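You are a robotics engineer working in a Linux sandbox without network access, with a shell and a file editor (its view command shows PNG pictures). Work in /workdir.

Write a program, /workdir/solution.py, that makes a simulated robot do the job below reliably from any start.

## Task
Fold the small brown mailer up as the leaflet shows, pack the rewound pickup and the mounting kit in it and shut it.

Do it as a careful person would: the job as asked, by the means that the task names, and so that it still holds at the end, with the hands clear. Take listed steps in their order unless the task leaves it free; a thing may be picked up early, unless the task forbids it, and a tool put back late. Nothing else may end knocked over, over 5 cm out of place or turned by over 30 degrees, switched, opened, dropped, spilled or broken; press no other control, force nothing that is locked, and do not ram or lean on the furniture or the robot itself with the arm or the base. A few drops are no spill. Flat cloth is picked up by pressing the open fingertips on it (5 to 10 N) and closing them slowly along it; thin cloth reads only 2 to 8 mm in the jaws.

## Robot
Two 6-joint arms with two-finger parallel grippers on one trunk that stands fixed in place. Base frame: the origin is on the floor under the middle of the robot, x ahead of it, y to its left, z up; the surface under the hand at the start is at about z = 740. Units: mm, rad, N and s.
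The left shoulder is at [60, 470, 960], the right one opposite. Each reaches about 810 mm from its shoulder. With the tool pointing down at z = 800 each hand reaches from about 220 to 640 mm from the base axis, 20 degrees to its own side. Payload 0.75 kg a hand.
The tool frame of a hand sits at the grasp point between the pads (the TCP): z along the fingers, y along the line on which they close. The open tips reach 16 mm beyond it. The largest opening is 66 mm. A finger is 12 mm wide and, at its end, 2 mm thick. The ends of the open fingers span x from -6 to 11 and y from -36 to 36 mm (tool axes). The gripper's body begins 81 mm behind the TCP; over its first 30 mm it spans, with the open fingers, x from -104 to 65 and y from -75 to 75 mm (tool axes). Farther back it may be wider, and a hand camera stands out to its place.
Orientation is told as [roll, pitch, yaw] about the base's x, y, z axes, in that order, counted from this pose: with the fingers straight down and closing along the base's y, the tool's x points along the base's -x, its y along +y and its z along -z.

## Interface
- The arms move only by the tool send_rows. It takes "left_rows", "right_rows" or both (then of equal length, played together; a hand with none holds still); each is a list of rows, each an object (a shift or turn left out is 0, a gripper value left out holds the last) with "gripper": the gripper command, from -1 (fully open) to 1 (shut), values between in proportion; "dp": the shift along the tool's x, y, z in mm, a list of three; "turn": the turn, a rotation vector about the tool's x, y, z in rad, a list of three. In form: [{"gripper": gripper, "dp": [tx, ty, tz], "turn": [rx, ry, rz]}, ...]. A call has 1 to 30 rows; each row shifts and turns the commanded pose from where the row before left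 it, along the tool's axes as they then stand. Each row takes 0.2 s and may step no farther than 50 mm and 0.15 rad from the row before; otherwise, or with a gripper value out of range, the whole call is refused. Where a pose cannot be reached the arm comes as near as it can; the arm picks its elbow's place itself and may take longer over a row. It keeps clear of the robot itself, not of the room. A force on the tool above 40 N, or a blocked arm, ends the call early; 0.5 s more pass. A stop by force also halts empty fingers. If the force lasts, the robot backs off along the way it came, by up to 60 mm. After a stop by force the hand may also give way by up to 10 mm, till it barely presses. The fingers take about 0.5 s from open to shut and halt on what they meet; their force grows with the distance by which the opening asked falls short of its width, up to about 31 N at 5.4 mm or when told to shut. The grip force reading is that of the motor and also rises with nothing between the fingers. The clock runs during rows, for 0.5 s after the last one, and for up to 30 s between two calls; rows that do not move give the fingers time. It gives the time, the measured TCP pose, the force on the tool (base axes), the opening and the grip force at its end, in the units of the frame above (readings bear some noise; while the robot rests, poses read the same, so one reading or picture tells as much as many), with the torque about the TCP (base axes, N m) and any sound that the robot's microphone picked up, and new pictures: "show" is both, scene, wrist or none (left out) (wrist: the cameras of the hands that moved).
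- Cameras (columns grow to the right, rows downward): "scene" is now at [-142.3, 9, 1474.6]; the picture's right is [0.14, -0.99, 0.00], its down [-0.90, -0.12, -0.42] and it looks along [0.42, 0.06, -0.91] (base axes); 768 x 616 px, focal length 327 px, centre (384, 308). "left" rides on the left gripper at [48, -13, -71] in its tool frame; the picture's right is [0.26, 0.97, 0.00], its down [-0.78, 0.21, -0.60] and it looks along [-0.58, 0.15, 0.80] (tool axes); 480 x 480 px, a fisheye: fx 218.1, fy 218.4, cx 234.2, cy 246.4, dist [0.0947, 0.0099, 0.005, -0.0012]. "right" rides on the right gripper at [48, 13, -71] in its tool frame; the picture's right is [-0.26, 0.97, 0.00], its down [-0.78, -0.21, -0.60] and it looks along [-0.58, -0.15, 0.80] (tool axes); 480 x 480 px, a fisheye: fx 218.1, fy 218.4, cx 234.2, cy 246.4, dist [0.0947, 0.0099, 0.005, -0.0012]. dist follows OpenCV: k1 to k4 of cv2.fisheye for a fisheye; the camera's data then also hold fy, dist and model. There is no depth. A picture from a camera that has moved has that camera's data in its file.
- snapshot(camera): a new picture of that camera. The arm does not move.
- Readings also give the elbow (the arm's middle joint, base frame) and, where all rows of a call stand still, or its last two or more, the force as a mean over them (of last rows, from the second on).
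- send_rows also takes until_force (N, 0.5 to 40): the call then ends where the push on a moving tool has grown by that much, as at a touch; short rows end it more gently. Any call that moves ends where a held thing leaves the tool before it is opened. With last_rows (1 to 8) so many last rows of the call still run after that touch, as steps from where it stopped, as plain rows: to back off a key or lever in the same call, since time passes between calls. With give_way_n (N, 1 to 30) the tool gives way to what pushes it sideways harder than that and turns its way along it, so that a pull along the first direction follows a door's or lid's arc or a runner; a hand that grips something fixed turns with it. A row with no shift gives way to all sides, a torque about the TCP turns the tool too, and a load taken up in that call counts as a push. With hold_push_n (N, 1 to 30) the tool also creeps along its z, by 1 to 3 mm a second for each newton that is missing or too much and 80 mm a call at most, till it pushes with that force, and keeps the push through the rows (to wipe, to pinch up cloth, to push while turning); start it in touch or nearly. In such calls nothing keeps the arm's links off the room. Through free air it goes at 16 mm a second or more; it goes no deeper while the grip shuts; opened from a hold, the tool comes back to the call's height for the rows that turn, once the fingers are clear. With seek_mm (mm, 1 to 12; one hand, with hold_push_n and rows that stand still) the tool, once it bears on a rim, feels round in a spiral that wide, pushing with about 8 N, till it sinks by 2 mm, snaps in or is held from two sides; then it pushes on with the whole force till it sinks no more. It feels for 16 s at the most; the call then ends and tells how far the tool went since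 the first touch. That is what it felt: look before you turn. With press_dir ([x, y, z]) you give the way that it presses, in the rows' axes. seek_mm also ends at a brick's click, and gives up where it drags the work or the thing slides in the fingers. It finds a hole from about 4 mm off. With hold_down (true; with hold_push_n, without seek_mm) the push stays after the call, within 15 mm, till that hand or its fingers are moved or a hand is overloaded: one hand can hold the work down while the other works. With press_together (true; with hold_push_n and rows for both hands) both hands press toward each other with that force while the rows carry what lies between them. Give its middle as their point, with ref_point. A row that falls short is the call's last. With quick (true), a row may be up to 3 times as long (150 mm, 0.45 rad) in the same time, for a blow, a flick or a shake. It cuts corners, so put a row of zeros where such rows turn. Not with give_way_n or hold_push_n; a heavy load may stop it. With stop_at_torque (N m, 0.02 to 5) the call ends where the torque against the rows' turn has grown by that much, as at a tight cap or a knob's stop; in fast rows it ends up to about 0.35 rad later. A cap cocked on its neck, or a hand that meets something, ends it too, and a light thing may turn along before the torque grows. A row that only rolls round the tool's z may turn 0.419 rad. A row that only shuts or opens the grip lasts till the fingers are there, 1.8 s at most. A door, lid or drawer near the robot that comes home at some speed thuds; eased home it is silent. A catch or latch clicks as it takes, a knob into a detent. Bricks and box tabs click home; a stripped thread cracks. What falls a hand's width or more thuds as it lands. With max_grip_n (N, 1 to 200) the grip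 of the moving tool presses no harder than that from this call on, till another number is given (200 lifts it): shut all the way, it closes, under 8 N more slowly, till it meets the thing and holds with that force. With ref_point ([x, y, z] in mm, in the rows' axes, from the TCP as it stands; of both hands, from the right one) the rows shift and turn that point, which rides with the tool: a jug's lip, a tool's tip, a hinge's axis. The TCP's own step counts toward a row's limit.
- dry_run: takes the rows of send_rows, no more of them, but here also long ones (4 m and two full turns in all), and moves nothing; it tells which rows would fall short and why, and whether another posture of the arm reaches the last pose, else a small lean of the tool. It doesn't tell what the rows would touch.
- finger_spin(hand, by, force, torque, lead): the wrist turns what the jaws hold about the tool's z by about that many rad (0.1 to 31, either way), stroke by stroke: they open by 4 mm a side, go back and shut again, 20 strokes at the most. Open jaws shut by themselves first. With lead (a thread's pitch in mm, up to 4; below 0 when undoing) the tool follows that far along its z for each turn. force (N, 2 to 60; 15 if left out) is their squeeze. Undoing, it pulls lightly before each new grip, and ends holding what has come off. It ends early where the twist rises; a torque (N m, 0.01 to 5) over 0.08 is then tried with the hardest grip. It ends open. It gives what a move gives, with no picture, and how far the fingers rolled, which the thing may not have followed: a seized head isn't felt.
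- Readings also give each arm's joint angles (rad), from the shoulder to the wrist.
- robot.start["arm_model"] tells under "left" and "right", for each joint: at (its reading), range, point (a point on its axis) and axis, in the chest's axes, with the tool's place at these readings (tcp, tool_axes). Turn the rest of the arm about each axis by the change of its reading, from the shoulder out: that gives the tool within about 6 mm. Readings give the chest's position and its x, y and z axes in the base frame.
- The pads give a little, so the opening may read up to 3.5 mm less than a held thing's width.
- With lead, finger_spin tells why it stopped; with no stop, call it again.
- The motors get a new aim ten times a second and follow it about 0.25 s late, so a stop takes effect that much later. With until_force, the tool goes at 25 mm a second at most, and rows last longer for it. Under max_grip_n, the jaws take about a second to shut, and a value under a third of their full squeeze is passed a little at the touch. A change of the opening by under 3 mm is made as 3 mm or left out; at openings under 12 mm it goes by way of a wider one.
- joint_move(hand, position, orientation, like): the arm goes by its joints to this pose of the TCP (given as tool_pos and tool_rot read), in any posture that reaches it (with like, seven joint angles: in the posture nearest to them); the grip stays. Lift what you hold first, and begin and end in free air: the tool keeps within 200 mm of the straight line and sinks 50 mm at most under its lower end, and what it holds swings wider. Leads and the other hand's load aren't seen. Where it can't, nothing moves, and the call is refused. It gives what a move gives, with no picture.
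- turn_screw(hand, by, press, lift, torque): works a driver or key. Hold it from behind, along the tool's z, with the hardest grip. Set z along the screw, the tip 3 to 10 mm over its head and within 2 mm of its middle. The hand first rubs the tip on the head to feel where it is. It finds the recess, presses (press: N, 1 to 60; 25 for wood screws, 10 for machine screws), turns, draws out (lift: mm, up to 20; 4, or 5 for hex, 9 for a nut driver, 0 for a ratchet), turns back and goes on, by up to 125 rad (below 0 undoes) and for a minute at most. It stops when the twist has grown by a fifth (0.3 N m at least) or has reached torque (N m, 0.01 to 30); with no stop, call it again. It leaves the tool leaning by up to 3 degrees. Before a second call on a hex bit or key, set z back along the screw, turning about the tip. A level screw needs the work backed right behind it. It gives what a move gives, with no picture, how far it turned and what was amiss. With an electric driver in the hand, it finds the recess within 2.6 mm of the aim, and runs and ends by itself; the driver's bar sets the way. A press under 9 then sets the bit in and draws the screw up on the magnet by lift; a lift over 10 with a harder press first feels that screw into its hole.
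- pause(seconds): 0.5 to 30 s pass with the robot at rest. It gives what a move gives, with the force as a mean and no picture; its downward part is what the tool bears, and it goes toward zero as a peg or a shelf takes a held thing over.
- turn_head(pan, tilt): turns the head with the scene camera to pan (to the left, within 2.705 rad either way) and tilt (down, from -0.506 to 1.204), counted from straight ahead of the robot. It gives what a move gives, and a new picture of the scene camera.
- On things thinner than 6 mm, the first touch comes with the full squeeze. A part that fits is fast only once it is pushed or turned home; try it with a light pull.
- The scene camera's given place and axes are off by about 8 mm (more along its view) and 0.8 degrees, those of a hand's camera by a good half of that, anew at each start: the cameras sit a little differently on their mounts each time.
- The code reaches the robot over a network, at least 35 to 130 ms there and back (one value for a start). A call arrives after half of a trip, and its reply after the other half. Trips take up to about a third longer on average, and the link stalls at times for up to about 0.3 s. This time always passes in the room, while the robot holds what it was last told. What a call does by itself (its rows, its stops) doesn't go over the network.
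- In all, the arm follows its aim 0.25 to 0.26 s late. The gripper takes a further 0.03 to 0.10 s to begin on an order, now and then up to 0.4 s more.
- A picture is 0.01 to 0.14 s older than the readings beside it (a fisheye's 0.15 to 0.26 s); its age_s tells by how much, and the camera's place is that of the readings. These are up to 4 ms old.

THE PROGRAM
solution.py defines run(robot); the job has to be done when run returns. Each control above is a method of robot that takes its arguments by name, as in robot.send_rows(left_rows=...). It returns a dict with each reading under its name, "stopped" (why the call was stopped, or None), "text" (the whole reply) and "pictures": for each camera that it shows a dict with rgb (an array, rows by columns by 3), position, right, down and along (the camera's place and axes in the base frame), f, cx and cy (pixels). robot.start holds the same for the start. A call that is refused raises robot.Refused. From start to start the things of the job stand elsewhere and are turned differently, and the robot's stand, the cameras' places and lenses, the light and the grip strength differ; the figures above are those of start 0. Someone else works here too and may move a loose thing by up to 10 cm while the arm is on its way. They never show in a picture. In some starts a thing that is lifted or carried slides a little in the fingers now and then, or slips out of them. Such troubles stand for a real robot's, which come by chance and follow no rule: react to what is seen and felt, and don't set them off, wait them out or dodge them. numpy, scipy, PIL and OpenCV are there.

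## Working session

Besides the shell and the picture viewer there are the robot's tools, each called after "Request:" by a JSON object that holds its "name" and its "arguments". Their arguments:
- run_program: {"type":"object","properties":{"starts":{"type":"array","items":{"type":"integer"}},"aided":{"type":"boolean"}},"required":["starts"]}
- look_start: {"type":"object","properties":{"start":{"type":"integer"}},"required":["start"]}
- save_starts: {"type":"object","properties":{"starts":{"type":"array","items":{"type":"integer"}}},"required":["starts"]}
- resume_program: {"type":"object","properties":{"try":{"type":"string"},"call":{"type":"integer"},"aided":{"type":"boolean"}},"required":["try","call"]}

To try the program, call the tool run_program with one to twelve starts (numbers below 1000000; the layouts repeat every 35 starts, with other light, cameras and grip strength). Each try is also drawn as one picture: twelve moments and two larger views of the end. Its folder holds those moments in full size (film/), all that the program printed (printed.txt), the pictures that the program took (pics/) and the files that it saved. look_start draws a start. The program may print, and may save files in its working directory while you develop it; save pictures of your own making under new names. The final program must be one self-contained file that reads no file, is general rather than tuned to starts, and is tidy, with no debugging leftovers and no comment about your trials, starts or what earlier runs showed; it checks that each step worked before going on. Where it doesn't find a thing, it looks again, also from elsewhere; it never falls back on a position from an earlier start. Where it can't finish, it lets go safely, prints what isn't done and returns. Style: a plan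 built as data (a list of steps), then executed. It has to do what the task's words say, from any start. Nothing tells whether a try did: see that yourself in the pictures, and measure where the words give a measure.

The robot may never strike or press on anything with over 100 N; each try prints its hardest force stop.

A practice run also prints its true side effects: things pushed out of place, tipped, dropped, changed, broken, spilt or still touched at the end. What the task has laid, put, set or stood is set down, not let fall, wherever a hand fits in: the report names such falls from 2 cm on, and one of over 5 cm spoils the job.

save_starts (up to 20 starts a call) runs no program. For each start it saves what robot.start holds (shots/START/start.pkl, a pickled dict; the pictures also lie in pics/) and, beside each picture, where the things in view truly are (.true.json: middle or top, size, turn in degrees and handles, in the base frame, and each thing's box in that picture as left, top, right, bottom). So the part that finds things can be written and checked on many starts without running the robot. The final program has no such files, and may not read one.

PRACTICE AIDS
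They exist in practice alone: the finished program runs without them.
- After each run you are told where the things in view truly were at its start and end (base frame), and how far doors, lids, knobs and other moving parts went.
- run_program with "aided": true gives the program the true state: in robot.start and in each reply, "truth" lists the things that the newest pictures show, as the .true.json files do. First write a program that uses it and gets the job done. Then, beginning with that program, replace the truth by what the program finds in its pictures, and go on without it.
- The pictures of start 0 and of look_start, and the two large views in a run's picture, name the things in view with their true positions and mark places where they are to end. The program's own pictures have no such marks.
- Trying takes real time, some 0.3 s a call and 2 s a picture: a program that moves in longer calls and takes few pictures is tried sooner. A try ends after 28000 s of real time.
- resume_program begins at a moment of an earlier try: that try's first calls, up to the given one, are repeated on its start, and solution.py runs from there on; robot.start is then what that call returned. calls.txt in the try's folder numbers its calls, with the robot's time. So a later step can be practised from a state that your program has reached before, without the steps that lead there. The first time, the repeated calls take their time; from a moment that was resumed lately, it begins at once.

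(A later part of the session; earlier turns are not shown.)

Request:
{"name": "resume_program", "arguments": {"try": "071_start95", "call": 513, "aided": true}}

```text
start 95: the program ran to its end; ended at 1075 s after 123 calls; force stops 0; side effects: parcel goods was pushed out of place; rewound pickup was dropped, not set down; mounting kit was dropped, not set down; rewound pickup was let fall 8 cm into its place; mounting kit was let fall 7 cm into its place; picture: runs/075_start95/film.png
truly, at the start (base frame, mm): small brown mailer middle [305.0, 223.0, 741.0], turned -82.0 degrees; rewound pickup middle [482.0, -109.0, 756.0], turned 73.0 degrees; small brown mailer inside top [309.0, 224.0, 743.0], turned -82.0 degrees; mounting kit middle [403.0, -85.0, 756.0], turned 73.0 degrees; small brown mailer left back ear middle [369.0, 336.0, 741.0], turned to 0.0 degrees (shut 90.0, open 0.0); small brown mailer back wall middle [385.0, 235.0, 741.0], turned to -0.0 degrees (shut 90.0, open 0.0); small brown mailer left lid wing middle [451.0, 338.0, 741.0], turned to 0.0 degrees (shut 90.0, open 0.0); small brown mailer lid middle [464.0, 246.0, 741.0], turned to -0.0 degrees (shut 90.0, open 0.0); small brown mailer left outer wall middle [289.0, 335.0, 741.0], turned to -0.0 degrees (shut 90.0, open 0.0); small brown mailer left wall top middle [284.0, 368.0, 741.0], turned to -0.0 degrees (shut 90.0, open 0.0); small brown mailer tuck flap middle [539.0, 257.0, 741.0], turned to -0.0 degrees (shut 90.0, open 0.0); small brown mailer right back ear middle [398.0, 133.0, 741.0], turned to 0.0 degrees (shut 90.0, open 0.0); small brown mailer left inner wall middle [280.0, 399.0, 741.0], turned to -0.0 degrees (shut 90.0, open 0.0);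 small brown mailer right lid wing middle [477.0, 153.0, 741.0], turned to 0.0 degrees (shut 90.0, open 0.0); small brown mailer left front ear middle [212.0, 313.0, 741.0], turned to -0.0 degrees (shut 90.0, open 0.0); small brown mailer front wall middle [225.0, 212.0, 741.0], turned to 0.0 degrees (shut 90.0, open 0.0)
truly, at the end (base frame, mm): small brown mailer middle [385.0, 7.0, 741.0], turned -91.0 degrees; rewound pickup middle [380.0, -21.0, 751.0], turned 1.0 degrees; small brown mailer inside top [389.0, 7.0, 743.0], turned -91.0 degrees; mounting kit middle [366.0, 31.0, 751.0], turned -4.0 degrees; small brown mailer right wall top middle [384.0, -73.0, 801.0], turned to 79.7 degrees (shut 90.0, open 0.0); small brown mailer right outer wall middle [383.0, -76.0, 771.0], turned to 89.6 degrees (shut 90.0, open 0.0); small brown mailer right inner wall middle [384.0, -69.0, 773.0], turned to 99.4 degrees (shut 90.0, open 0.0); small brown mailer right lid wing middle [416.0, -65.0, 851.0], turned to 89.8 degrees (shut 90.0, open 0.0); small brown mailer front wall middle [333.0, 8.0, 771.0], turned to 90.2 degrees (shut 90.0, open 0.0); small brown mailer lid middle [438.0, 6.0, 850.0], turned to -0.9 degrees (shut 90.0, open 0.0); small brown mailer back wall middle [437.0, 6.0, 771.0], turned to 89.4 degrees (shut 90.0, open 0.0); small brown mailer tuck flap middle [440.0, 6.0, 926.0], turned to -0.0 degrees (shut 90.0, open 0.0); small brown mailer left wall top middle [386.0, 87.0, 801.0], turned to 81.6 degrees (shut 90.0, open 0.0); small brown mailer left front ear middle [357.0, 88.0, 770.0], turned to 89.4 degrees (shut 90.0, open 0.0); small brown mailer left inner wall middle [386.0, 84.0, 773.0], turned to 97.6 degrees (shut 90.0, open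 0.0); small brown mailer left outer wall middle [386.0, 91.0, 771.0], turned to 89.6 degrees (shut 90.0, open 0.0)
truly, parts that move: small brown mailer left back ear turns from 90 (shut) to 0 (open) degrees: 0 at the start, 0 to 89.4 on the way, 89.4 at the end; small brown mailer back wall turns from 90 (shut) to 0 (open) degrees: -0 at the start, -0 to 89.4 on the way, 89.4 at the end; small brown mailer left lid wing turns from 90 (shut) to 0 (open) degrees: 0 at the start, 0 to 1.4 on the way, 1.3 at the end; small brown mailer lid turns from 90 (shut) to 0 (open) degrees: -0 at the start, -1.5 to -0 on the way, -0.9 at the end; small brown mailer left outer wall turns from 90 (shut) to 0 (open) degrees: -0 at the start, -0 to 89.6 on the way, 89.6 at the end; small brown mailer left wall top turns from 90 (shut) to 0 (open) degrees: -0 at the start, -0 to 81.6 on the way, 81.6 at the end; small brown mailer tuck flap turns from 90 (shut) to 0 (open) degrees: -0 at the start, -0 to -0 on the way, -0 at the end; small brown mailer right back ear turns from 90 (shut) to 0 (open) degrees: 0 at the start, 0 to 89.5 on the way, 89.5 at the end
```

```bash
cd /workdir; grep -v -E '^L|release|recover|stand_down|park|ready|let_go|carry:1[01]|grasp:(3|8)|pack:1?[0-9] r|leave_box|hold_front:[468]|slide_box' runs/075_start95/out.txt | cut -c1-125
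```

```text
-- 23 pack the pickup from call 516 t 892.8
S 528 find:5 pickup scene fit 0.73 at 439 -344 74 off -5 3 -0 age 0 tilt 0 z 16.0
  529 fetch:12 r at 347 53 89 err 1 -0 1 F 2 -11 4 op 44 | | 386 2 -90 
S 531 fetch:13 pickup right fit 0.89 at 441 -345 74 off -3 2 -0 age 0 tilt 0 z 16.0
  533 grasp:4 r at 348 56 10 err 1 1 3 F 4 -11 12 op 40 | | 386 2 -90 
  535 grasp:11 r at 348 54 15 err 1 -1 1 F -0 4 -2 op 17 | | 386 2 -90 
  536 carry:1 r at 348 56 89 err 1 0 -1 F -1 -1 -11 op 17 | | 386 2 -90 
  537 carry:1 r at 233 3 76 err 103 48 -14 F 2 -2 3 op 17 | | 386 2 -90 
  541 carry:1 r at 130 -44 90 err 1 2 -0 F 11 -7 2 op 17 | | 386 2 -90 
  542 carry:1 r at 28 -44 88 err 2 2 0 F 15 -6 -1 op 17 | | 386 2 -90 
  543 carry:8 r at 28 -8 87 err 2 2 0 F 16 -9 0 op 17 | | 386 2 -90 
DROP pickup 27 -9 86
  546 carry:1 r at 28 4 87 err 2 3 1 F 15 -9 2 op 0 | | 385 2 -90 
XX 546 the pickup slipped out
S 563 peer_into_box:2 pickup right fit 0.85 at 376 -21 -6 off -2 5 -1 age 0 tilt 0 z 11.0
  565 grasp:4 r at 24 5 6 err 0 1 4 F 14 -8 8 op 29 | | 384 2 -90 
  567 grasp:11 r at 23 4 11 err -0 -1 1 F -13 6 -2 op 17 | | 383 2 -91 
  568 carry:1 r at 24 5 49 err 0 0 -1 F 0 -1 -9 op 17 | | 383 2 -91 
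  569 carry:1 r at 26 5 22 err 1 -0 1 F -4 1 4 op 17 | | 383 2 -91 
  570 carry:1 r at 25 7 12 err -1 2 6 F 9 -5 8 op 17 | | 383 2 -91 
  573 pack:27 r at 27 -9 74 err 1 -1 -2 F -12 6 -7 op 27 | | 383 2 -91 
S 575 peer_into_box:2 pickup right fit 0.83 at 380 -24 -1 off 2 2 -2 age 0 tilt 0 z 11.0
-- 24 pack the mounting kit from call 576 t 983.5
S 583 find:5 kit scene fit 0.46 at 363 -324 73 off -1 2 -1 age 0 tilt 0 z 16.0
  584 fetch:12 r at 329 -14 90 err 2 -1 2 F 1 2 6 op 66 | | 383 2 -91 
S 586 fetch:13 kit right fit 0.62 at 363 -325 73 off -1 1 -1 age 0 tilt 0 z 16.0
  588 grasp:4 r at 327 -12 11 err -0 1 4 F 7 -10 18 op 62 | | 383 2 -91 
  590 grasp:9 r at 327 -15 13 err 0 -2 0 F -1 8 -7 op 62 | | 383 2 -91 
  591 grasp:9 r at 327 -12 14 err -0 1 1 F 2 -5 7 op 62 | | 383 2 -91 
  592 grasp:11 r at 327 -11 14 err -0 2 1 F 2 -8 4 op 39 | | 383 2 -91 
  593 carry:1 r at 329 -12 87 err 2 1 -1 F 1 -1 -9 op 39 | | 383 2 -91 
  594 carry:1 r at 231 -29 78 err 102 16 -12 F 6 -7 2 op 39 | | 383 2 -91 
  598 carry:1 r at 129 -47 90 err 0 -1 0 F 11 -4 1 op 39 | | 383 2 -91 
  599 carry:1 r at -20 -47 89 err 2 -1 1 F 18 -7 0 op 39 | | 383 2 -91 
  600 carry:8 r at -21 -19 87 err 1 -1 1 F 20 -9 0 op 39 | | 383 2 -91 
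DROP kit -21 -18 87
  603 carry:1 r at -21 -0 87 err 1 -0 1 F 21 -9 -0 op 0 | | 383 2 -91 
XX 603 the kit slipped out
S 620 peer_into_box:2 kit right fit 0.71 at 364 24 0 off 1 1 1 age 0 tilt 0 z 11.0
  622 grasp:4 r at -24 4 6 err -2 1 4 F 20 -10 9 op 51 | | 383 2 -91 
  624 grasp:9 r at -22 4 7 err -0 0 -0 F -21 10 -8 op 51 | | 383 2 -91 
  625 grasp:11 r at -19 3 8 err 2 -0 0 F -17 8 -1 op 40 | | 383 2 -91 
  626 carry:1 r at -24 4 46 err -3 -0 -2 F 1 1 -9 op 40 | | 383 2 -91 
  627 carry:1 r at -21 4 19 err -0 1 -0 F 19 -9 5 op 40 | | 383 2 -91 
  628 carry:1 r at -24 4 7 err -2 1 3 F 13 -6 7 op 40 | | 383 2 -91 
  631 pack:27 r at -22 -11 74 err -0 -0 -2 F -21 10 -6 op 49 | | 383 2 -91 
S 633 peer_into_box:2 kit right fit 0.72 at 364 27 -5 off -0 1 -1 age 0 tilt 0 z 11.0
-- END 636 t 1075.3 kit -23 -19 11 0 kup 28 -4 11 0
```

```bash
cd /workdir && ./mk && rm -rf f076 && cp -r f f076 && tail -3 solution.py | cut -c1-100
```

```text
STATE = []
STOP, ATTEMPTS = 99, 3
```

Request:
{"name": "run_program", "arguments": {"starts": [99,100,101,102,103,104,105,106,107,108,109,110], "aided": true}}

```text
start 99: the program ran to its end; ended at 1252 s after 712 calls; force stops 0; side effects: none; picture: runs/076_start99/film.png
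truly, at the start (base frame, mm): small brown mailer middle [369.0, 263.0, 741.0], turned -96.0 degrees; rewound pickup middle [384.0, -191.0, 756.0], turned -27.0 degrees; small brown mailer inside top [373.0, 262.0, 743.0], turned -96.0 degrees; mounting kit middle [422.0, -118.0, 756.0], turned -27.0 degrees; small brown mailer left outer wall middle [381.0, 375.0, 741.0], turned to -0.0 degrees (shut 90.0, open 0.0); small brown mailer left back ear middle [459.0, 356.0, 741.0], turned to 0.0 degrees (shut 90.0, open 0.0); small brown mailer left wall top middle [385.0, 408.0, 741.0], turned to -0.0 degrees (shut 90.0, open 0.0); small brown mailer back wall middle [449.0, 254.0, 741.0], turned to -0.0 degrees (shut 90.0, open 0.0); small brown mailer left front ear middle [301.0, 373.0, 741.0], turned to -0.0 degrees (shut 90.0, open 0.0); small brown mailer left inner wall middle [388.0, 440.0, 741.0], turned to -0.0 degrees (shut 90.0, open 0.0); small brown mailer front wall middle [288.0, 272.0, 741.0], turned to 0.0 degrees (shut 90.0, open 0.0); small brown mailer left lid wing middle [539.0, 338.0, 741.0], turned to 0.0 degrees (shut 90.0, open 0.0); small brown mailer lid middle [528.0, 245.0, 741.0], turned to -0.0 degrees (shut 90.0, open 0.0); small brown mailer right back ear middle [436.0, 152.0, 741.0], turned to 0.0 degrees (shut 90.0, open 0.0); small brown mailer right outer wall middle [356.0, 150.0, 741.0], turned to -0.0 degrees (shut 90.0, open 0.0); small brown mailer right front ear middle [278.0, 170.0, 741.0], turned to -0.0 degrees (shut 90.0, open 0.0)
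truly, at the end (base frame, mm): small brown mailer inside top [370.0, 67.0, 743.0], turned -94.0 degrees; small brown mailer left wall top middle [371.0, 148.0, 801.0], turned to 80.7 degrees (shut 90.0, open 0.0); small brown mailer left outer wall middle [371.0, 151.0, 771.0], turned to 89.6 degrees (shut 90.0, open 0.0); small brown mailer left inner wall middle [371.0, 144.0, 773.0], turned to 98.5 degrees (shut 90.0, open 0.0); order board middle [410.0, -159.0, 744.0], turned -33.0 degrees; small brown mailer lid middle [366.0, 68.0, 798.0], turned to 91.5 degrees (shut 90.0, open 0.0)
truly, parts that move: small brown mailer left outer wall turns from 90 (shut) to 0 (open) degrees: -0 at the start, -0 to 90.5 on the way, 89.6 at the end; small brown mailer left back ear turns from 90 (shut) to 0 (open) degrees: 0 at the start, -38.6 to 145 on the way, 89.5 at the end; small brown mailer left wall top turns from 90 (shut) to 0 (open) degrees: -0 at the start, -0 to 96.7 on the way, 80.7 at the end; small brown mailer back wall turns from 90 (shut) to 0 (open) degrees: -0 at the start, -0 to 146.4 on the way, 91.1 at the end; small brown mailer left front ear turns from 90 (shut) to 0 (open) degrees: -0 at the start, -39.1 to 142.6 on the way, 89.4 at the end; small brown mailer left inner wall turns from 90 (shut) to 0 (open) degrees: -0 at the start, -0 to 102.7 on the way, 98.5 at the end; small brown mailer front wall turns from 90 (shut) to 0 (open) degrees: 0 at the start, 0 to 146.5 on the way, 89.3 at the end; small brown mailer left lid wing turns from 90 (shut) to 0 (open) degrees: 0 at the start, 0 to 152.1 on the way, 90.3 at the end

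start 100: the program ran to its end; ended at 1220 s after 667 calls; force stops 0; side effects: none; picture: runs/076_start100/film.png
truly, at the start (base frame, mm): small brown mailer middle [359.0, 163.0, 741.0], turned -99.0 degrees; rewound pickup middle [423.0, -201.0, 756.0], turned 97.0 degrees; small brown mailer inside top [363.0, 163.0, 743.0], turned -99.0 degrees; mounting kit middle [342.0, -210.0, 756.0], turned 97.0 degrees; order board middle [380.0, -206.0, 744.0], turned 97.0 degrees; small brown mailer right inner wall middle [332.0, -12.0, 741.0], turned to -0.0 degrees (shut 90.0, open 0.0); small brown mailer right front ear middle [265.0, 74.0, 741.0], turned to -0.0 degrees (shut 90.0, open 0.0); small brown mailer front wall middle [279.0, 176.0, 741.0], turned to 0.0 degrees (shut 90.0, open 0.0); small brown mailer right wall top middle [337.0, 19.0, 741.0], turned to -0.0 degrees (shut 90.0, open 0.0); small brown mailer right outer wall middle [342.0, 52.0, 741.0], turned to -0.0 degrees (shut 90.0, open 0.0); small brown mailer right back ear middle [422.0, 50.0, 741.0], turned to 0.0 degrees (shut 90.0, open 0.0); small brown mailer left front ear middle [295.0, 277.0, 741.0], turned to -0.0 degrees (shut 90.0, open 0.0); small brown mailer back wall middle [439.0, 151.0, 741.0], turned to -0.0 degrees (shut 90.0, open 0.0); small brown mailer left outer wall middle [376.0, 275.0, 741.0], turned to -0.0 degrees (shut 90.0, open 0.0); small brown mailer right lid wing middle [504.0, 47.0, 741.0], turned to 0.0 degrees (shut 90.0, open 0.0); small brown mailer left wall top middle [381.0, 308.0, 741.0], turned to -0.0 degrees (shut 90.0, open 0.0)
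truly, at the end (base frame, mm): order board middle [382.0, -203.0, 744.0], turned 96.0 degrees; red band t-shirt middle [677.0, -373.0, 777.0], its own corners (two of the hem, then the upper outer ends) [[736.0, -347.0, 741.0], [686.0, -394.0, 741.0], [572.0, -361.0, 745.0], [651.0, -332.0, 741.0]], the middle of its top edge [665.0, -359.0, 816.0], 16% lying open; small brown mailer left wall top middle [369.0, 97.0, 801.0], turned to 83.5 degrees (shut 90.0, open 0.0); small brown mailer left outer wall middle [369.0, 100.0, 771.0], turned to 89.6 degrees (shut 90.0, open 0.0); small brown mailer left inner wall middle [369.0, 93.0, 773.0], turned to 95.7 degrees (shut 90.0, open 0.0); small brown mailer right wall top middle [362.0, -63.0, 801.0], turned to 81.8 degrees (shut 90.0, open 0.0)
truly, parts that move: small brown mailer right inner wall turns from 90 (shut) to 0 (open) degrees: -0 at the start, -0 to 108.8 on the way, 97.4 at the end; small brown mailer right front ear turns from 90 (shut) to 0 (open) degrees: -0 at the start, -25.8 to 141.8 on the way, 89.4 at the end; small brown mailer front wall turns from 90 (shut) to 0 (open) degrees: 0 at the start, 0 to 146.4 on the way, 89.3 at the end; small brown mailer right wall top turns from 90 (shut) to 0 (open) degrees: -0 at the start, -0 to 98 on the way, 81.8 at the end; small brown mailer right outer wall turns from 90 (shut) to 0 (open) degrees: -0 at the start, -5.4 to 90.5 on the way, 89.6 at the end; small brown mailer right back ear turns from 90 (shut) to 0 (open) degrees: 0 at the start, -26.5 to 146 on the way, 89.5 at the end; small brown mailer left front ear turns from 90 (shut) to 0 (open) degrees: -0 at the start, -39.3 to 142.8 on the way, 89.4 at the end; small brown mailer back wall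 turns from 90 (shut) to 0 (open) degrees: -0 at the start, -0 to 146 on the way, 91.2 at the end

start 101: the program ran to its end; ended at 1288 s after 736 calls; force stops 0; side effects: none; picture: runs/076_start101/film.png
truly, at the start (base frame, mm): small brown mailer middle [347.0, 172.0, 741.0], turned -82.0 degrees; rewound pickup middle [444.0, -155.0, 756.0], turned 103.0 degrees; small brown mailer inside top [351.0, 172.0, 743.0], turned -82.0 degrees; mounting kit middle [364.0, -173.0, 756.0], turned 103.0 degrees; small brown mailer back wall middle [427.0, 183.0, 741.0], turned to -0.0 degrees (shut 90.0, open 0.0); small brown mailer left outer wall middle [331.0, 284.0, 741.0], turned to -0.0 degrees (shut 90.0, open 0.0); small brown mailer left back ear middle [412.0, 284.0, 741.0], turned to 0.0 degrees (shut 90.0, open 0.0); small brown mailer front wall middle [267.0, 161.0, 741.0], turned to 0.0 degrees (shut 90.0, open 0.0); small brown mailer left wall top middle [327.0, 316.0, 741.0], turned to -0.0 degrees (shut 90.0, open 0.0); small brown mailer left front ear middle [254.0, 262.0, 741.0], turned to -0.0 degrees (shut 90.0, open 0.0); small brown mailer right back ear middle [439.0, 81.0, 741.0], turned to 0.0 degrees (shut 90.0, open 0.0); small brown mailer right outer wall middle [362.0, 60.0, 741.0], turned to -0.0 degrees (shut 90.0, open 0.0); small brown mailer lid middle [506.0, 194.0, 741.0], turned to -0.0 degrees (shut 90.0, open 0.0); small brown mailer left lid wing middle [493.0, 286.0, 741.0], turned to 0.0 degrees (shut 90.0, open 0.0); small brown mailer left inner wall middle [322.0, 348.0, 741.0], turned to -0.0 degrees (shut 90.0, open 0.0); small brown mailer right front ear middle [282.0, 60.0,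 741.0], turned to -0.0 degrees (shut 90.0, open 0.0)
truly, at the end (base frame, mm): order board middle [404.0, -171.0, 744.0], turned 102.0 degrees; small brown mailer left wall top middle [366.0, 130.0, 801.0], turned to 85.7 degrees (shut 90.0, open 0.0); red band t-shirt middle [677.0, -423.0, 777.0], its own corners (two of the hem, then the upper outer ends) [[736.0, -397.0, 741.0], [686.0, -444.0, 741.0], [572.0, -411.0, 745.0], [651.0, -382.0, 741.0]], the middle of its top edge [665.0, -409.0, 816.0], 16% lying open; small brown mailer left outer wall middle [366.0, 134.0, 771.0], turned to 89.5 degrees (shut 90.0, open 0.0); small brown mailer left inner wall middle [366.0, 127.0, 772.0], turned to 93.6 degrees (shut 90.0, open 0.0)
truly, parts that move: small brown mailer back wall turns from 90 (shut) to 0 (open) degrees: -0 at the start, -0 to 146 on the way, 91.1 at the end; small brown mailer left outer wall turns from 90 (shut) to 0 (open) degrees: -0 at the start, -0.1 to 91 on the way, 89.5 at the end; small brown mailer left back ear turns from 90 (shut) to 0 (open) degrees: 0 at the start, -37.7 to 143.6 on the way, 89.5 at the end; small brown mailer front wall turns from 90 (shut) to 0 (open) degrees: 0 at the start, 0 to 146.4 on the way, 89.3 at the end; small brown mailer left wall top turns from 90 (shut) to 0 (open) degrees: -0 at the start, -0 to 91 on the way, 85.7 at the end; small brown mailer left front ear turns from 90 (shut) to 0 (open) degrees: -0 at the start, -39.6 to 140.3 on the way, 89.4 at the end; small brown mailer right back ear turns from 90 (shut) to 0 (open) degrees: 0 at the start, -26.6 to 146.9 on the way, 89.5 at the end; small brown mailer right outer wall turns from 90 (shut) to 0 (open) degrees: -0 at the start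, -4.1 to 90.7 on the way, 89.6 at the end

start 102: the program ran to its end; ended at 1327 s after 717 calls; force stops 0; side effects: none; picture: runs/076_start102/film.png
truly, at the start (base frame, mm): small brown mailer middle [403.0, 312.0, 741.0], turned -108.0 degrees; rewound pickup middle [344.0, -105.0, 756.0], turned -3.0 degrees; small brown mailer inside top [407.0, 310.0, 743.0], turned -108.0 degrees; mounting kit middle [348.0, -23.0, 756.0], turned -3.0 degrees; order board middle [346.0, -61.0, 744.0], turned -3.0 degrees; small brown mailer right inner wall middle [347.0, 143.0, 741.0], turned to -0.0 degrees (shut 90.0, open 0.0); small brown mailer right wall top middle [357.0, 173.0, 741.0], turned to -0.0 degrees (shut 90.0, open 0.0); small brown mailer right outer wall middle [368.0, 204.0, 741.0], turned to -0.0 degrees (shut 90.0, open 0.0); small brown mailer right front ear middle [295.0, 239.0, 741.0], turned to -0.0 degrees (shut 90.0, open 0.0); small brown mailer front wall middle [326.0, 337.0, 741.0], turned to 0.0 degrees (shut 90.0, open 0.0); small brown mailer right back ear middle [446.0, 189.0, 741.0], turned to 0.0 degrees (shut 90.0, open 0.0); small brown mailer left front ear middle [359.0, 434.0, 741.0], turned to -0.0 degrees (shut 90.0, open 0.0); small brown mailer left outer wall middle [438.0, 419.0, 741.0], turned to -0.0 degrees (shut 90.0, open 0.0); small brown mailer left wall top middle [449.0, 450.0, 741.0], turned to -0.0 degrees (shut 90.0, open 0.0); small brown mailer back wall middle [480.0, 286.0, 741.0], turned to -0.0 degrees (shut 90.0, open 0.0); small brown mailer left inner wall middle [459.0, 480.0, 741.0], turned to -0.0 degrees (shut 90.0, open 0.0)
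truly, at the end (base frame, mm): small brown mailer inside top [374.0, 155.0, 743.0], turned -94.0 degrees; small brown mailer left wall top middle [375.0, 235.0, 801.0], turned to 87.1 degrees (shut 90.0, open 0.0); small brown mailer left outer wall middle [375.0, 239.0, 771.0], turned to 89.5 degrees (shut 90.0, open 0.0); small brown mailer left inner wall middle [375.0, 231.0, 772.0], turned to 92.2 degrees (shut 90.0, open 0.0); small brown mailer lid middle [371.0, 155.0, 798.0], turned to 91.5 degrees (shut 90.0, open 0.0); small brown mailer front wall middle [318.0, 158.0, 771.0], turned to 89.3 degrees (shut 90.0, open 0.0); small brown mailer right wall top middle [365.0, 75.0, 801.0], turned to 81.4 degrees (shut 90.0, open 0.0); small brown mailer right lid wing middle [367.0, 84.0, 777.0], turned to 90.9 degrees (shut 90.0, open 0.0); small brown mailer right inner wall middle [365.0, 79.0, 773.0], turned to 97.8 degrees (shut 90.0, open 0.0)
truly, parts that move: small brown mailer right inner wall turns from 90 (shut) to 0 (open) degrees: -0 at the start, -0 to 108.9 on the way, 97.8 at the end; small brown mailer right wall top turns from 90 (shut) to 0 (open) degrees: -0 at the start, -0.5 to 98.2 on the way, 81.4 at the end; small brown mailer right outer wall turns from 90 (shut) to 0 (open) degrees: -0 at the start, -5.8 to 90.5 on the way, 89.6 at the end; small brown mailer right front ear turns from 90 (shut) to 0 (open) degrees: -0 at the start, -29.9 to 140.6 on the way, 89.4 at the end; small brown mailer front wall turns from 90 (shut) to 0 (open) degrees: 0 at the start, 0 to 147 on the way, 89.3 at the end; small brown mailer right back ear turns from 90 (shut) to 0 (open) degrees: 0 at the start, -27.2 to 149.8 on the way, 89.5 at the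 end; small brown mailer left front ear turns from 90 (shut) to 0 (open) degrees: -0 at the start, -38.2 to 142.9 on the way, 89.4 at the end; small brown mailer left outer wall turns from 90 (shut) to 0 (open) degrees: -0 at the start, -0 to 91.6 on the way, 89.5 at the end

start 103: the program ran to its end; ended at 1144 s after 644 calls; force stops 0; side effects: none; picture: runs/076_start103/film.png
truly, at the start (base frame, mm): small brown mailer middle [274.0, 107.0, 741.0], turned -83.0 degrees; rewound pickup middle [401.0, -282.0, 756.0], turned 98.0 degrees; small brown mailer inside top [277.0, 108.0, 743.0], turned -83.0 degrees; mounting kit middle [320.0, -293.0, 756.0], turned 98.0 degrees; small brown mailer right outer wall middle [288.0, -5.0, 741.0], turned to -0.0 degrees (shut 90.0, open 0.0); small brown mailer back wall middle [354.0, 118.0, 741.0], turned to -0.0 degrees (shut 90.0, open 0.0); small brown mailer front wall middle [194.0, 97.0, 741.0], turned to 0.0 degrees (shut 90.0, open 0.0); small brown mailer right back ear middle [365.0, 16.0, 741.0], turned to 0.0 degrees (shut 90.0, open 0.0); small brown mailer right front ear middle [207.0, -4.0, 741.0], turned to -0.0 degrees (shut 90.0, open 0.0); small brown mailer right wall top middle [292.0, -37.0, 741.0], turned to -0.0 degrees (shut 90.0, open 0.0); small brown mailer right inner wall middle [296.0, -69.0, 741.0], turned to -0.0 degrees (shut 90.0, open 0.0); small brown mailer left outer wall middle [259.0, 219.0, 741.0], turned to -0.0 degrees (shut 90.0, open 0.0); small brown mailer left back ear middle [340.0, 219.0, 741.0], turned to 0.0 degrees (shut 90.0, open 0.0); small brown mailer lid middle [433.0, 128.0, 741.0], turned to -0.0 degrees (shut 90.0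, open 0.0); small brown mailer left front ear middle [182.0, 199.0, 741.0], turned to -0.0 degrees (shut 90.0, open 0.0); small brown mailer right lid wing middle [445.0, 35.0, 741.0], turned to 0.0 degrees (shut 90.0, open 0.0)
truly, at the end (base frame, mm): order board middle [357.0, -285.0, 744.0], turned 99.0 degrees; red band t-shirt middle [627.0, -473.0, 777.0], its own corners (two of the hem, then the upper outer ends) [[686.0, -447.0, 741.0], [636.0, -494.0, 741.0], [522.0, -461.0, 745.0], [601.0, -432.0, 741.0]], the middle of its top edge [615.0, -459.0, 816.0], 16% lying open; blue shorts middle [664.0, 647.0, 771.0], its own corners (two of the hem, then the upper outer ends) [[631.0, 594.0, 741.0], [731.0, 555.0, 741.0], [733.0, 731.0, 741.0], [602.0, 674.0, 742.0]], the middle of its top edge [579.0, 732.0, 741.0], 20% lying open; small brown mailer left wall top middle [364.0, 96.0, 801.0], turned to 81.3 degrees (shut 90.0, open 0.0); small brown mailer left outer wall middle [364.0, 99.0, 771.0], turned to 89.6 degrees (shut 90.0, open 0.0); small brown mailer left inner wall middle [364.0, 92.0, 773.0], turned to 97.9 degrees (shut 90.0, open 0.0); small brown mailer right wall top middle [359.0, -64.0, 801.0], turned to 81.6 degrees (shut 90.0, open 0.0)
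truly, parts that move: small brown mailer right outer wall turns from 90 (shut) to 0 (open) degrees: -0 at the start, -4.1 to 90.5 on the way, 89.6 at the end; small brown mailer back wall turns from 90 (shut) to 0 (open) degrees: -0 at the start, -0 to 146.3 on the way, 91.2 at the end; small brown mailer front wall turns from 90 (shut) to 0 (open) degrees: 0 at the start, 0 to 147.1 on the way, 89.3 at the end; small brown mailer right back ear turns from 90 (shut) to 0 (open) degrees: 0 at the start, -27.6 to 147.8 on the way, 89.5 at the end; small brown mailer right front ear turns from 90 (shut) to 0 (open) degrees: -0 at the start, -30.6 to 146.1 on the way, 89.4 at the end; small brown mailer right wall top turns from 90 (shut) to 0 (open) degrees: -0 at the start, -0.5 to 98.3 on the way, 81.6 at the end; small brown mailer right inner wall turns from 90 (shut) to 0 (open) degrees: -0 at the start, -0 to 105.7 on the way, 97.6 at the end; small brown mailer left outer wall turns from 90 (shut) to 0 (open) degrees: -0 at the start, -0 to 91.2 on the way, 89.6 at the end

start 104: the program ran to its end; ended at 1194 s after 672 calls; force stops 0; side effects: none; picture: runs/076_start104/film.png
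truly, at the start (base frame, mm): small brown mailer middle [287.0, 180.0, 741.0], turned -66.0 degrees; rewound pickup middle [351.0, -185.0, 756.0], turned 3.0 degrees; small brown mailer inside top [291.0, 181.0, 743.0], turned -66.0 degrees; mounting kit middle [347.0, -103.0, 756.0], turned 3.0 degrees; order board middle [349.0, -141.0, 744.0], turned 3.0 degrees; small brown mailer lid middle [434.0, 246.0, 741.0], turned to -0.0 degrees (shut 90.0, open 0.0); small brown mailer left lid wing middle [395.0, 331.0, 741.0], turned to 0.0 degrees (shut 90.0, open 0.0); small brown mailer right inner wall middle [360.0, 18.0, 741.0], turned to -0.0 degrees (shut 90.0, open 0.0); small brown mailer back wall middle [361.0, 213.0, 741.0], turned to -0.0 degrees (shut 90.0, open 0.0); small brown mailer right front ear middle [257.0, 54.0, 741.0], turned to -0.0 degrees (shut 90.0, open 0.0); small brown mailer left back ear middle [318.0, 306.0, 741.0], turned to 0.0 degrees (shut 90.0, open 0.0); small brown mailer right wall top middle [347.0, 47.0, 741.0], turned to -0.0 degrees (shut 90.0, open 0.0); small brown mailer tuck flap middle [502.0, 277.0, 741.0], turned to -0.0 degrees (shut 90.0, open 0.0); small brown mailer right outer wall middle [334.0, 77.0, 741.0], turned to -0.0 degrees (shut 90.0, open 0.0); small brown mailer right lid wing middle [472.0, 161.0, 741.0], turned to 0.0 degrees (shut 90.0, open 0.0); small brown mailer left outer wall middle [241.0, 283.0, 741.0], turned to -0.0 degrees (shut 90.0, open 0.0)
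truly, at the end (base frame, mm): small brown mailer inside top [377.0, 75.0, 743.0], turned -91.0 degrees; small brown mailer left wall top middle [375.0, 156.0, 801.0], turned to 81.7 degrees (shut 90.0, open 0.0); small brown mailer left outer wall middle [375.0, 159.0, 771.0], turned to 89.6 degrees (shut 90.0, open 0.0); red band t-shirt middle [627.0, -323.0, 777.0], its own corners (two of the hem, then the upper outer ends) [[686.0, -297.0, 741.0], [636.0, -344.0, 741.0], [522.0, -311.0, 745.0], [601.0, -282.0, 741.0]], the middle of its top edge [615.0, -309.0, 816.0], 16% lying open; small brown mailer left inner wall middle [375.0, 152.0, 773.0], turned to 97.5 degrees (shut 90.0, open 0.0); order board middle [356.0, -140.0, 744.0], turned 2.0 degrees; small brown mailer lid middle [373.0, 75.0, 798.0], turned to 91.5 degrees (shut 90.0, open 0.0); small brown mailer front wall middle [321.0, 77.0, 771.0], turned to 89.3 degrees (shut 90.0, open 0.0)
truly, parts that move: small brown mailer lid turns from 90 (shut) to 0 (open) degrees: -0 at the start, -3.4 to 91.5 on the way, 91.5 at the end; small brown mailer left lid wing turns from 90 (shut) to 0 (open) degrees: 0 at the start, 0 to 148.6 on the way, 89 at the end; small brown mailer right inner wall turns from 90 (shut) to 0 (open) degrees: -0 at the start, -0 to 108.5 on the way, 97.5 at the end; small brown mailer back wall turns from 90 (shut) to 0 (open) degrees: -0 at the start, -0 to 146.1 on the way, 91.1 at the end; small brown mailer right front ear turns from 90 (shut) to 0 (open) degrees: -0 at the start, -25 to 140.7 on the way, 89.4 at the end; small brown mailer left back ear turns from 90 (shut) to 0 (open) degrees: 0 at the start, -37.9 to 145.2 on the way, 89.5 at the end; small brown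 mailer right wall top turns from 90 (shut) to 0 (open) degrees: -0 at the start, -0.5 to 98.3 on the way, 81.7 at the end; small brown mailer tuck flap turns from 90 (shut) to 0 (open) degrees: -0 at the start, -0 to 116.1 on the way, 88.1 at the end

start 105: the program ran to its end; ended at 1310 s after 726 calls; force stops 0; side effects: none; picture: runs/076_start105/film.png
truly, at the start (base frame, mm): small brown mailer middle [365.0, 230.0, 741.0], turned -84.0 degrees; rewound pickup middle [447.0, -158.0, 756.0], turned 76.0 degrees; small brown mailer inside top [369.0, 231.0, 743.0], turned -84.0 degrees; mounting kit middle [368.0, -138.0, 756.0], turned 76.0 degrees; small brown mailer left back ear middle [433.0, 341.0, 741.0], turned to 0.0 degrees (shut 90.0, open 0.0); small brown mailer left outer wall middle [353.0, 343.0, 741.0], turned to -0.0 degrees (shut 90.0, open 0.0); small brown mailer left lid wing middle [514.0, 341.0, 741.0], turned to 0.0 degrees (shut 90.0, open 0.0); small brown mailer back wall middle [446.0, 239.0, 741.0], turned to -0.0 degrees (shut 90.0, open 0.0); small brown mailer left wall top middle [349.0, 375.0, 741.0], turned to -0.0 degrees (shut 90.0, open 0.0); small brown mailer left inner wall middle [345.0, 407.0, 741.0], turned to -0.0 degrees (shut 90.0, open 0.0); small brown mailer lid middle [525.0, 248.0, 741.0], turned to -0.0 degrees (shut 90.0, open 0.0); small brown mailer left front ear middle [275.0, 323.0, 741.0], turned to -0.0 degrees (shut 90.0, open 0.0); order board middle [404.0, -147.0, 744.0], turned 76.0 degrees; small brown mailer front wall middle [285.0, 221.0, 741.0], turned to 0.0 degrees (shut 90.0, open 0.0); small brown mailer tuck flap middle [600.0, 256.0, 741.0],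 turned to -0.0 degrees (shut 90.0, open 0.0); small brown mailer right back ear middle [456.0, 137.0, 741.0], turned to 0.0 degrees (shut 90.0, open 0.0)
truly, at the end (base frame, mm): small brown mailer inside top [343.0, 71.0, 743.0], turned -84.0 degrees; small brown mailer left wall top middle [332.0, 150.0, 801.0], turned to 85.4 degrees (shut 90.0, open 0.0); small brown mailer left outer wall middle [331.0, 154.0, 771.0], turned to 89.5 degrees (shut 90.0, open 0.0); small brown mailer left inner wall middle [332.0, 147.0, 772.0], turned to 93.8 degrees (shut 90.0, open 0.0); order board middle [411.0, -147.0, 744.0], turned 76.0 degrees; red band t-shirt middle [677.0, -323.0, 777.0], its own corners (two of the hem, then the upper outer ends) [[736.0, -297.0, 741.0], [686.0, -344.0, 741.0], [572.0, -311.0, 745.0], [651.0, -282.0, 741.0]], the middle of its top edge [665.0, -309.0, 816.0], 16% lying open; small brown mailer lid middle [340.0, 71.0, 798.0], turned to 91.5 degrees (shut 90.0, open 0.0)
truly, parts that move: small brown mailer left back ear turns from 90 (shut) to 0 (open) degrees: 0 at the start, -38.2 to 144 on the way, 89.5 at the end; small brown mailer left outer wall turns from 90 (shut) to 0 (open) degrees: -0 at the start, -0.1 to 91.3 on the way, 89.5 at the end; small brown mailer left lid wing turns from 90 (shut) to 0 (open) degrees: 0 at the start, 0 to 154 on the way, 91.3 at the end; small brown mailer back wall turns from 90 (shut) to 0 (open) degrees: -0 at the start, -0 to 146.3 on the way, 91.1 at the end; small brown mailer left wall top turns from 90 (shut) to 0 (open) degrees: -0 at the start, -0 to 96.3 on the way, 85.4 at the end; small brown mailer left inner wall turns from 90 (shut) to 0 (open) degrees: -0 at the start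, -0 to 108.9 on the way, 93.8 at the end; small brown mailer lid turns from 90 (shut) to 0 (open) degrees: -0 at the start, -2.9 to 91.5 on the way, 91.5 at the end; small brown mailer left front ear turns from 90 (shut) to 0 (open) degrees: -0 at the start, -39 to 145.5 on the way, 89.4 at the end

start 106: the program ran to its end; ended at 1195 s after 679 calls; force stops 0; side effects: none; picture: runs/076_start106/film.png
truly, at the start (base frame, mm): small brown mailer middle [354.0, 240.0, 741.0], turned -105.0 degrees; rewound pickup middle [405.0, -15.0, 756.0], turned 164.0 degrees; small brown mailer inside top [358.0, 239.0, 743.0], turned -105.0 degrees; mounting kit middle [383.0, -94.0, 756.0], turned 164.0 degrees; small brown mailer right inner wall middle [308.0, 68.0, 741.0], turned to -0.0 degrees (shut 90.0, open 0.0); small brown mailer right wall top middle [316.0, 99.0, 741.0], turned to -0.0 degrees (shut 90.0, open 0.0); order board middle [393.0, -57.0, 744.0], turned 164.0 degrees; small brown mailer right outer wall middle [325.0, 131.0, 741.0], turned to -0.0 degrees (shut 90.0, open 0.0); small brown mailer right front ear middle [251.0, 162.0, 741.0], turned to -0.0 degrees (shut 90.0, open 0.0); small brown mailer right back ear middle [404.0, 121.0, 741.0], turned to 0.0 degrees (shut 90.0, open 0.0); small brown mailer left outer wall middle [383.0, 349.0, 741.0], turned to -0.0 degrees (shut 90.0, open 0.0); small brown mailer left back ear middle [457.0, 318.0, 741.0], turned to 0.0 degrees (shut 90.0, open 0.0); small brown mailer left wall top middle [391.0, 381.0, 741.0], turned to -0.0 degrees (shut 90.0, open 0.0); small brown mailer left inner wall middle [400.0, 412.0, 741.0], turned to -0.0 degrees (shut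 90.0, open 0.0); small brown mailer back wall middle [432.0, 219.0, 741.0], turned to -0.0 degrees (shut 90.0, open 0.0); small brown mailer left front ear middle [303.0, 359.0, 741.0], turned to -0.0 degrees (shut 90.0, open 0.0)
truly, at the end (base frame, mm): small brown mailer inside top [369.0, 157.0, 743.0], turned -92.0 degrees; small brown mailer left wall top middle [369.0, 237.0, 801.0], turned to 83.5 degrees (shut 90.0, open 0.0); small brown mailer left outer wall middle [369.0, 241.0, 771.0], turned to 89.6 degrees (shut 90.0, open 0.0); small brown mailer left inner wall middle [369.0, 233.0, 773.0], turned to 95.7 degrees (shut 90.0, open 0.0); small brown mailer lid middle [366.0, 157.0, 798.0], turned to 91.5 degrees (shut 90.0, open 0.0); small brown mailer front wall middle [314.0, 159.0, 771.0], turned to 89.3 degrees (shut 90.0, open 0.0); small brown mailer right wall top middle [362.0, 77.0, 801.0], turned to 85.7 degrees (shut 90.0, open 0.0); small brown mailer right lid wing middle [364.0, 85.0, 777.0], turned to 89.0 degrees (shut 90.0, open 0.0); small brown mailer right inner wall middle [362.0, 81.0, 772.0], turned to 93.6 degrees (shut 90.0, open 0.0); red band t-shirt middle [677.0, -273.0, 777.0], its own corners (two of the hem, then the upper outer ends) [[736.0, -247.0, 741.0], [686.0, -294.0, 741.0], [572.0, -261.0, 745.0], [651.0, -232.0, 741.0]], the middle of its top edge [665.0, -259.0, 816.0], 16% lying open
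truly, parts that move: small brown mailer right inner wall turns from 90 (shut) to 0 (open) degrees: -0 at the start, -0 to 106.1 on the way, 93.6 at the end; small brown mailer right wall top turns from 90 (shut) to 0 (open) degrees: -0 at the start, -0.2 to 98.4 on the way, 85.7 at the end; small brown mailer right outer wall turns from 90 (shut) to 0 (open) degrees: -0 at the start, -4.6 to 90.5 on the way, 89.5 at the end; small brown mailer right front ear turns from 90 (shut) to 0 (open) degrees: -0 at the start, -29 to 140.1 on the way, 89.4 at the end; small brown mailer right back ear turns from 90 (shut) to 0 (open) degrees: 0 at the start, -27 to 148.2 on the way, 89.5 at the end; small brown mailer left outer wall turns from 90 (shut) to 0 (open) degrees: -0 at the start, -0.1 to 90.6 on the way, 89.6 at the end; small brown mailer left back ear turns from 90 (shut) to 0 (open) degrees: 0 at the start, -38.4 to 143.5 on the way, 89.5 at the end; small brown mailer left wall top turns from 90 (shut) to 0 (open) degrees: -0 at the start, -0.1 to 93.9 on the way, 83.5 at the end

start 107: the program ran to its end; ended at 1148 s after 657 calls; force stops 0; side effects: none; picture: runs/076_start107/film.png
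truly, at the start (base frame, mm): small brown mailer middle [355.0, 94.0, 741.0], turned -126.0 degrees; rewound pickup middle [365.0, -243.0, 756.0], turned -134.0 degrees; small brown mailer inside top [359.0, 92.0, 743.0], turned -126.0 degrees; mounting kit middle [424.0, -299.0, 756.0], turned -134.0 degrees; small brown mailer back wall middle [421.0, 46.0, 741.0], turned to -0.0 degrees (shut 90.0, open 0.0); order board middle [397.0, -273.0, 744.0], turned -134.0 degrees; small brown mailer front wall middle [290.0, 141.0, 741.0], turned to 0.0 degrees (shut 90.0, open 0.0); small brown mailer right outer wall middle [289.0, 3.0, 741.0], turned to -0.0 degrees (shut 90.0, open 0.0); small brown mailer right back ear middle [360.0, -36.0, 741.0], turned to 0.0 degrees (shut 90.0, open 0.0); small brown mailer right front ear middle [231.0, 58.0, 741.0], turned to -0.0 degrees (shut 90.0, open 0.0); small brown mailer right wall top middle [270.0, -24.0, 741.0], turned to -0.0 degrees (shut 90.0, open 0.0); small brown mailer left outer wall middle [422.0, 185.0, 741.0], turned to -0.0 degrees (shut 90.0, open 0.0); small brown mailer right lid wing middle [430.0, -76.0, 741.0], turned to 0.0 degrees (shut 90.0, open 0.0); small brown mailer left back ear middle [480.0, 130.0, 741.0], turned to 0.0 degrees (shut 90.0, open 0.0); small brown mailer left front ear middle [351.0, 224.0, 741.0], turned to -0.0 degrees (shut 90.0, open 0.0); small brown mailer right inner wall middle [251.0, -50.0, 741.0], turned to -0.0 degrees (shut 90.0, open 0.0)
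truly, at the end (base frame, mm): order board middle [398.0, -275.0, 744.0], turned -133.0 degrees; red band t-shirt middle [677.0, -473.0, 777.0], its own corners (two of the hem, then the upper outer ends) [[736.0, -447.0, 741.0], [686.0, -494.0, 741.0], [572.0, -461.0, 745.0], [651.0, -432.0, 741.0]], the middle of its top edge [665.0, -459.0, 816.0], 16% lying open; small brown mailer left wall top middle [365.0, 96.0, 801.0], turned to 82.1 degrees (shut 90.0, open 0.0); small brown mailer left outer wall middle [365.0, 99.0, 771.0], turned to 89.6 degrees (shut 90.0, open 0.0); small brown mailer left inner wall middle [365.0, 92.0, 773.0], turned to 97.1 degrees (shut 90.0, open 0.0); small brown mailer right wall top middle [358.0, -64.0, 801.0], turned to 82.2 degrees (shut 90.0, open 0.0)
truly, parts that move: small brown mailer back wall turns from 90 (shut) to 0 (open) degrees: -0 at the start, -0 to 146.1 on the way, 91.2 at the end; small brown mailer front wall turns from 90 (shut) to 0 (open) degrees: 0 at the start, 0 to 146.6 on the way, 89.3 at the end; small brown mailer right outer wall turns from 90 (shut) to 0 (open) degrees: -0 at the start, -6.3 to 90.5 on the way, 89.6 at the end; small brown mailer right back ear turns from 90 (shut) to 0 (open) degrees: 0 at the start, -27.1 to 145.2 on the way, 89.5 at the end; small brown mailer right front ear turns from 90 (shut) to 0 (open) degrees: -0 at the start, -29 to 141.3 on the way, 89.4 at the end; small brown mailer right wall top turns from 90 (shut) to 0 (open) degrees: -0 at the start, -0.6 to 98.6 on the way, 82.2 at the end; small brown mailer left outer wall turns from 90 (shut) to 0 (open) degrees: -0 at the start, -0 to 90.8 on the way, 89.6 at the end; small brown mailer right lid wing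 turns from 90 (shut) to 0 (open) degrees: 0 at the start, 0 to 155.7 on the way, 92.1 at the end

start 108: the program ran to its end; ended at 1260 s after 699 calls; force stops 0; side effects: none; picture: runs/076_start108/film.png
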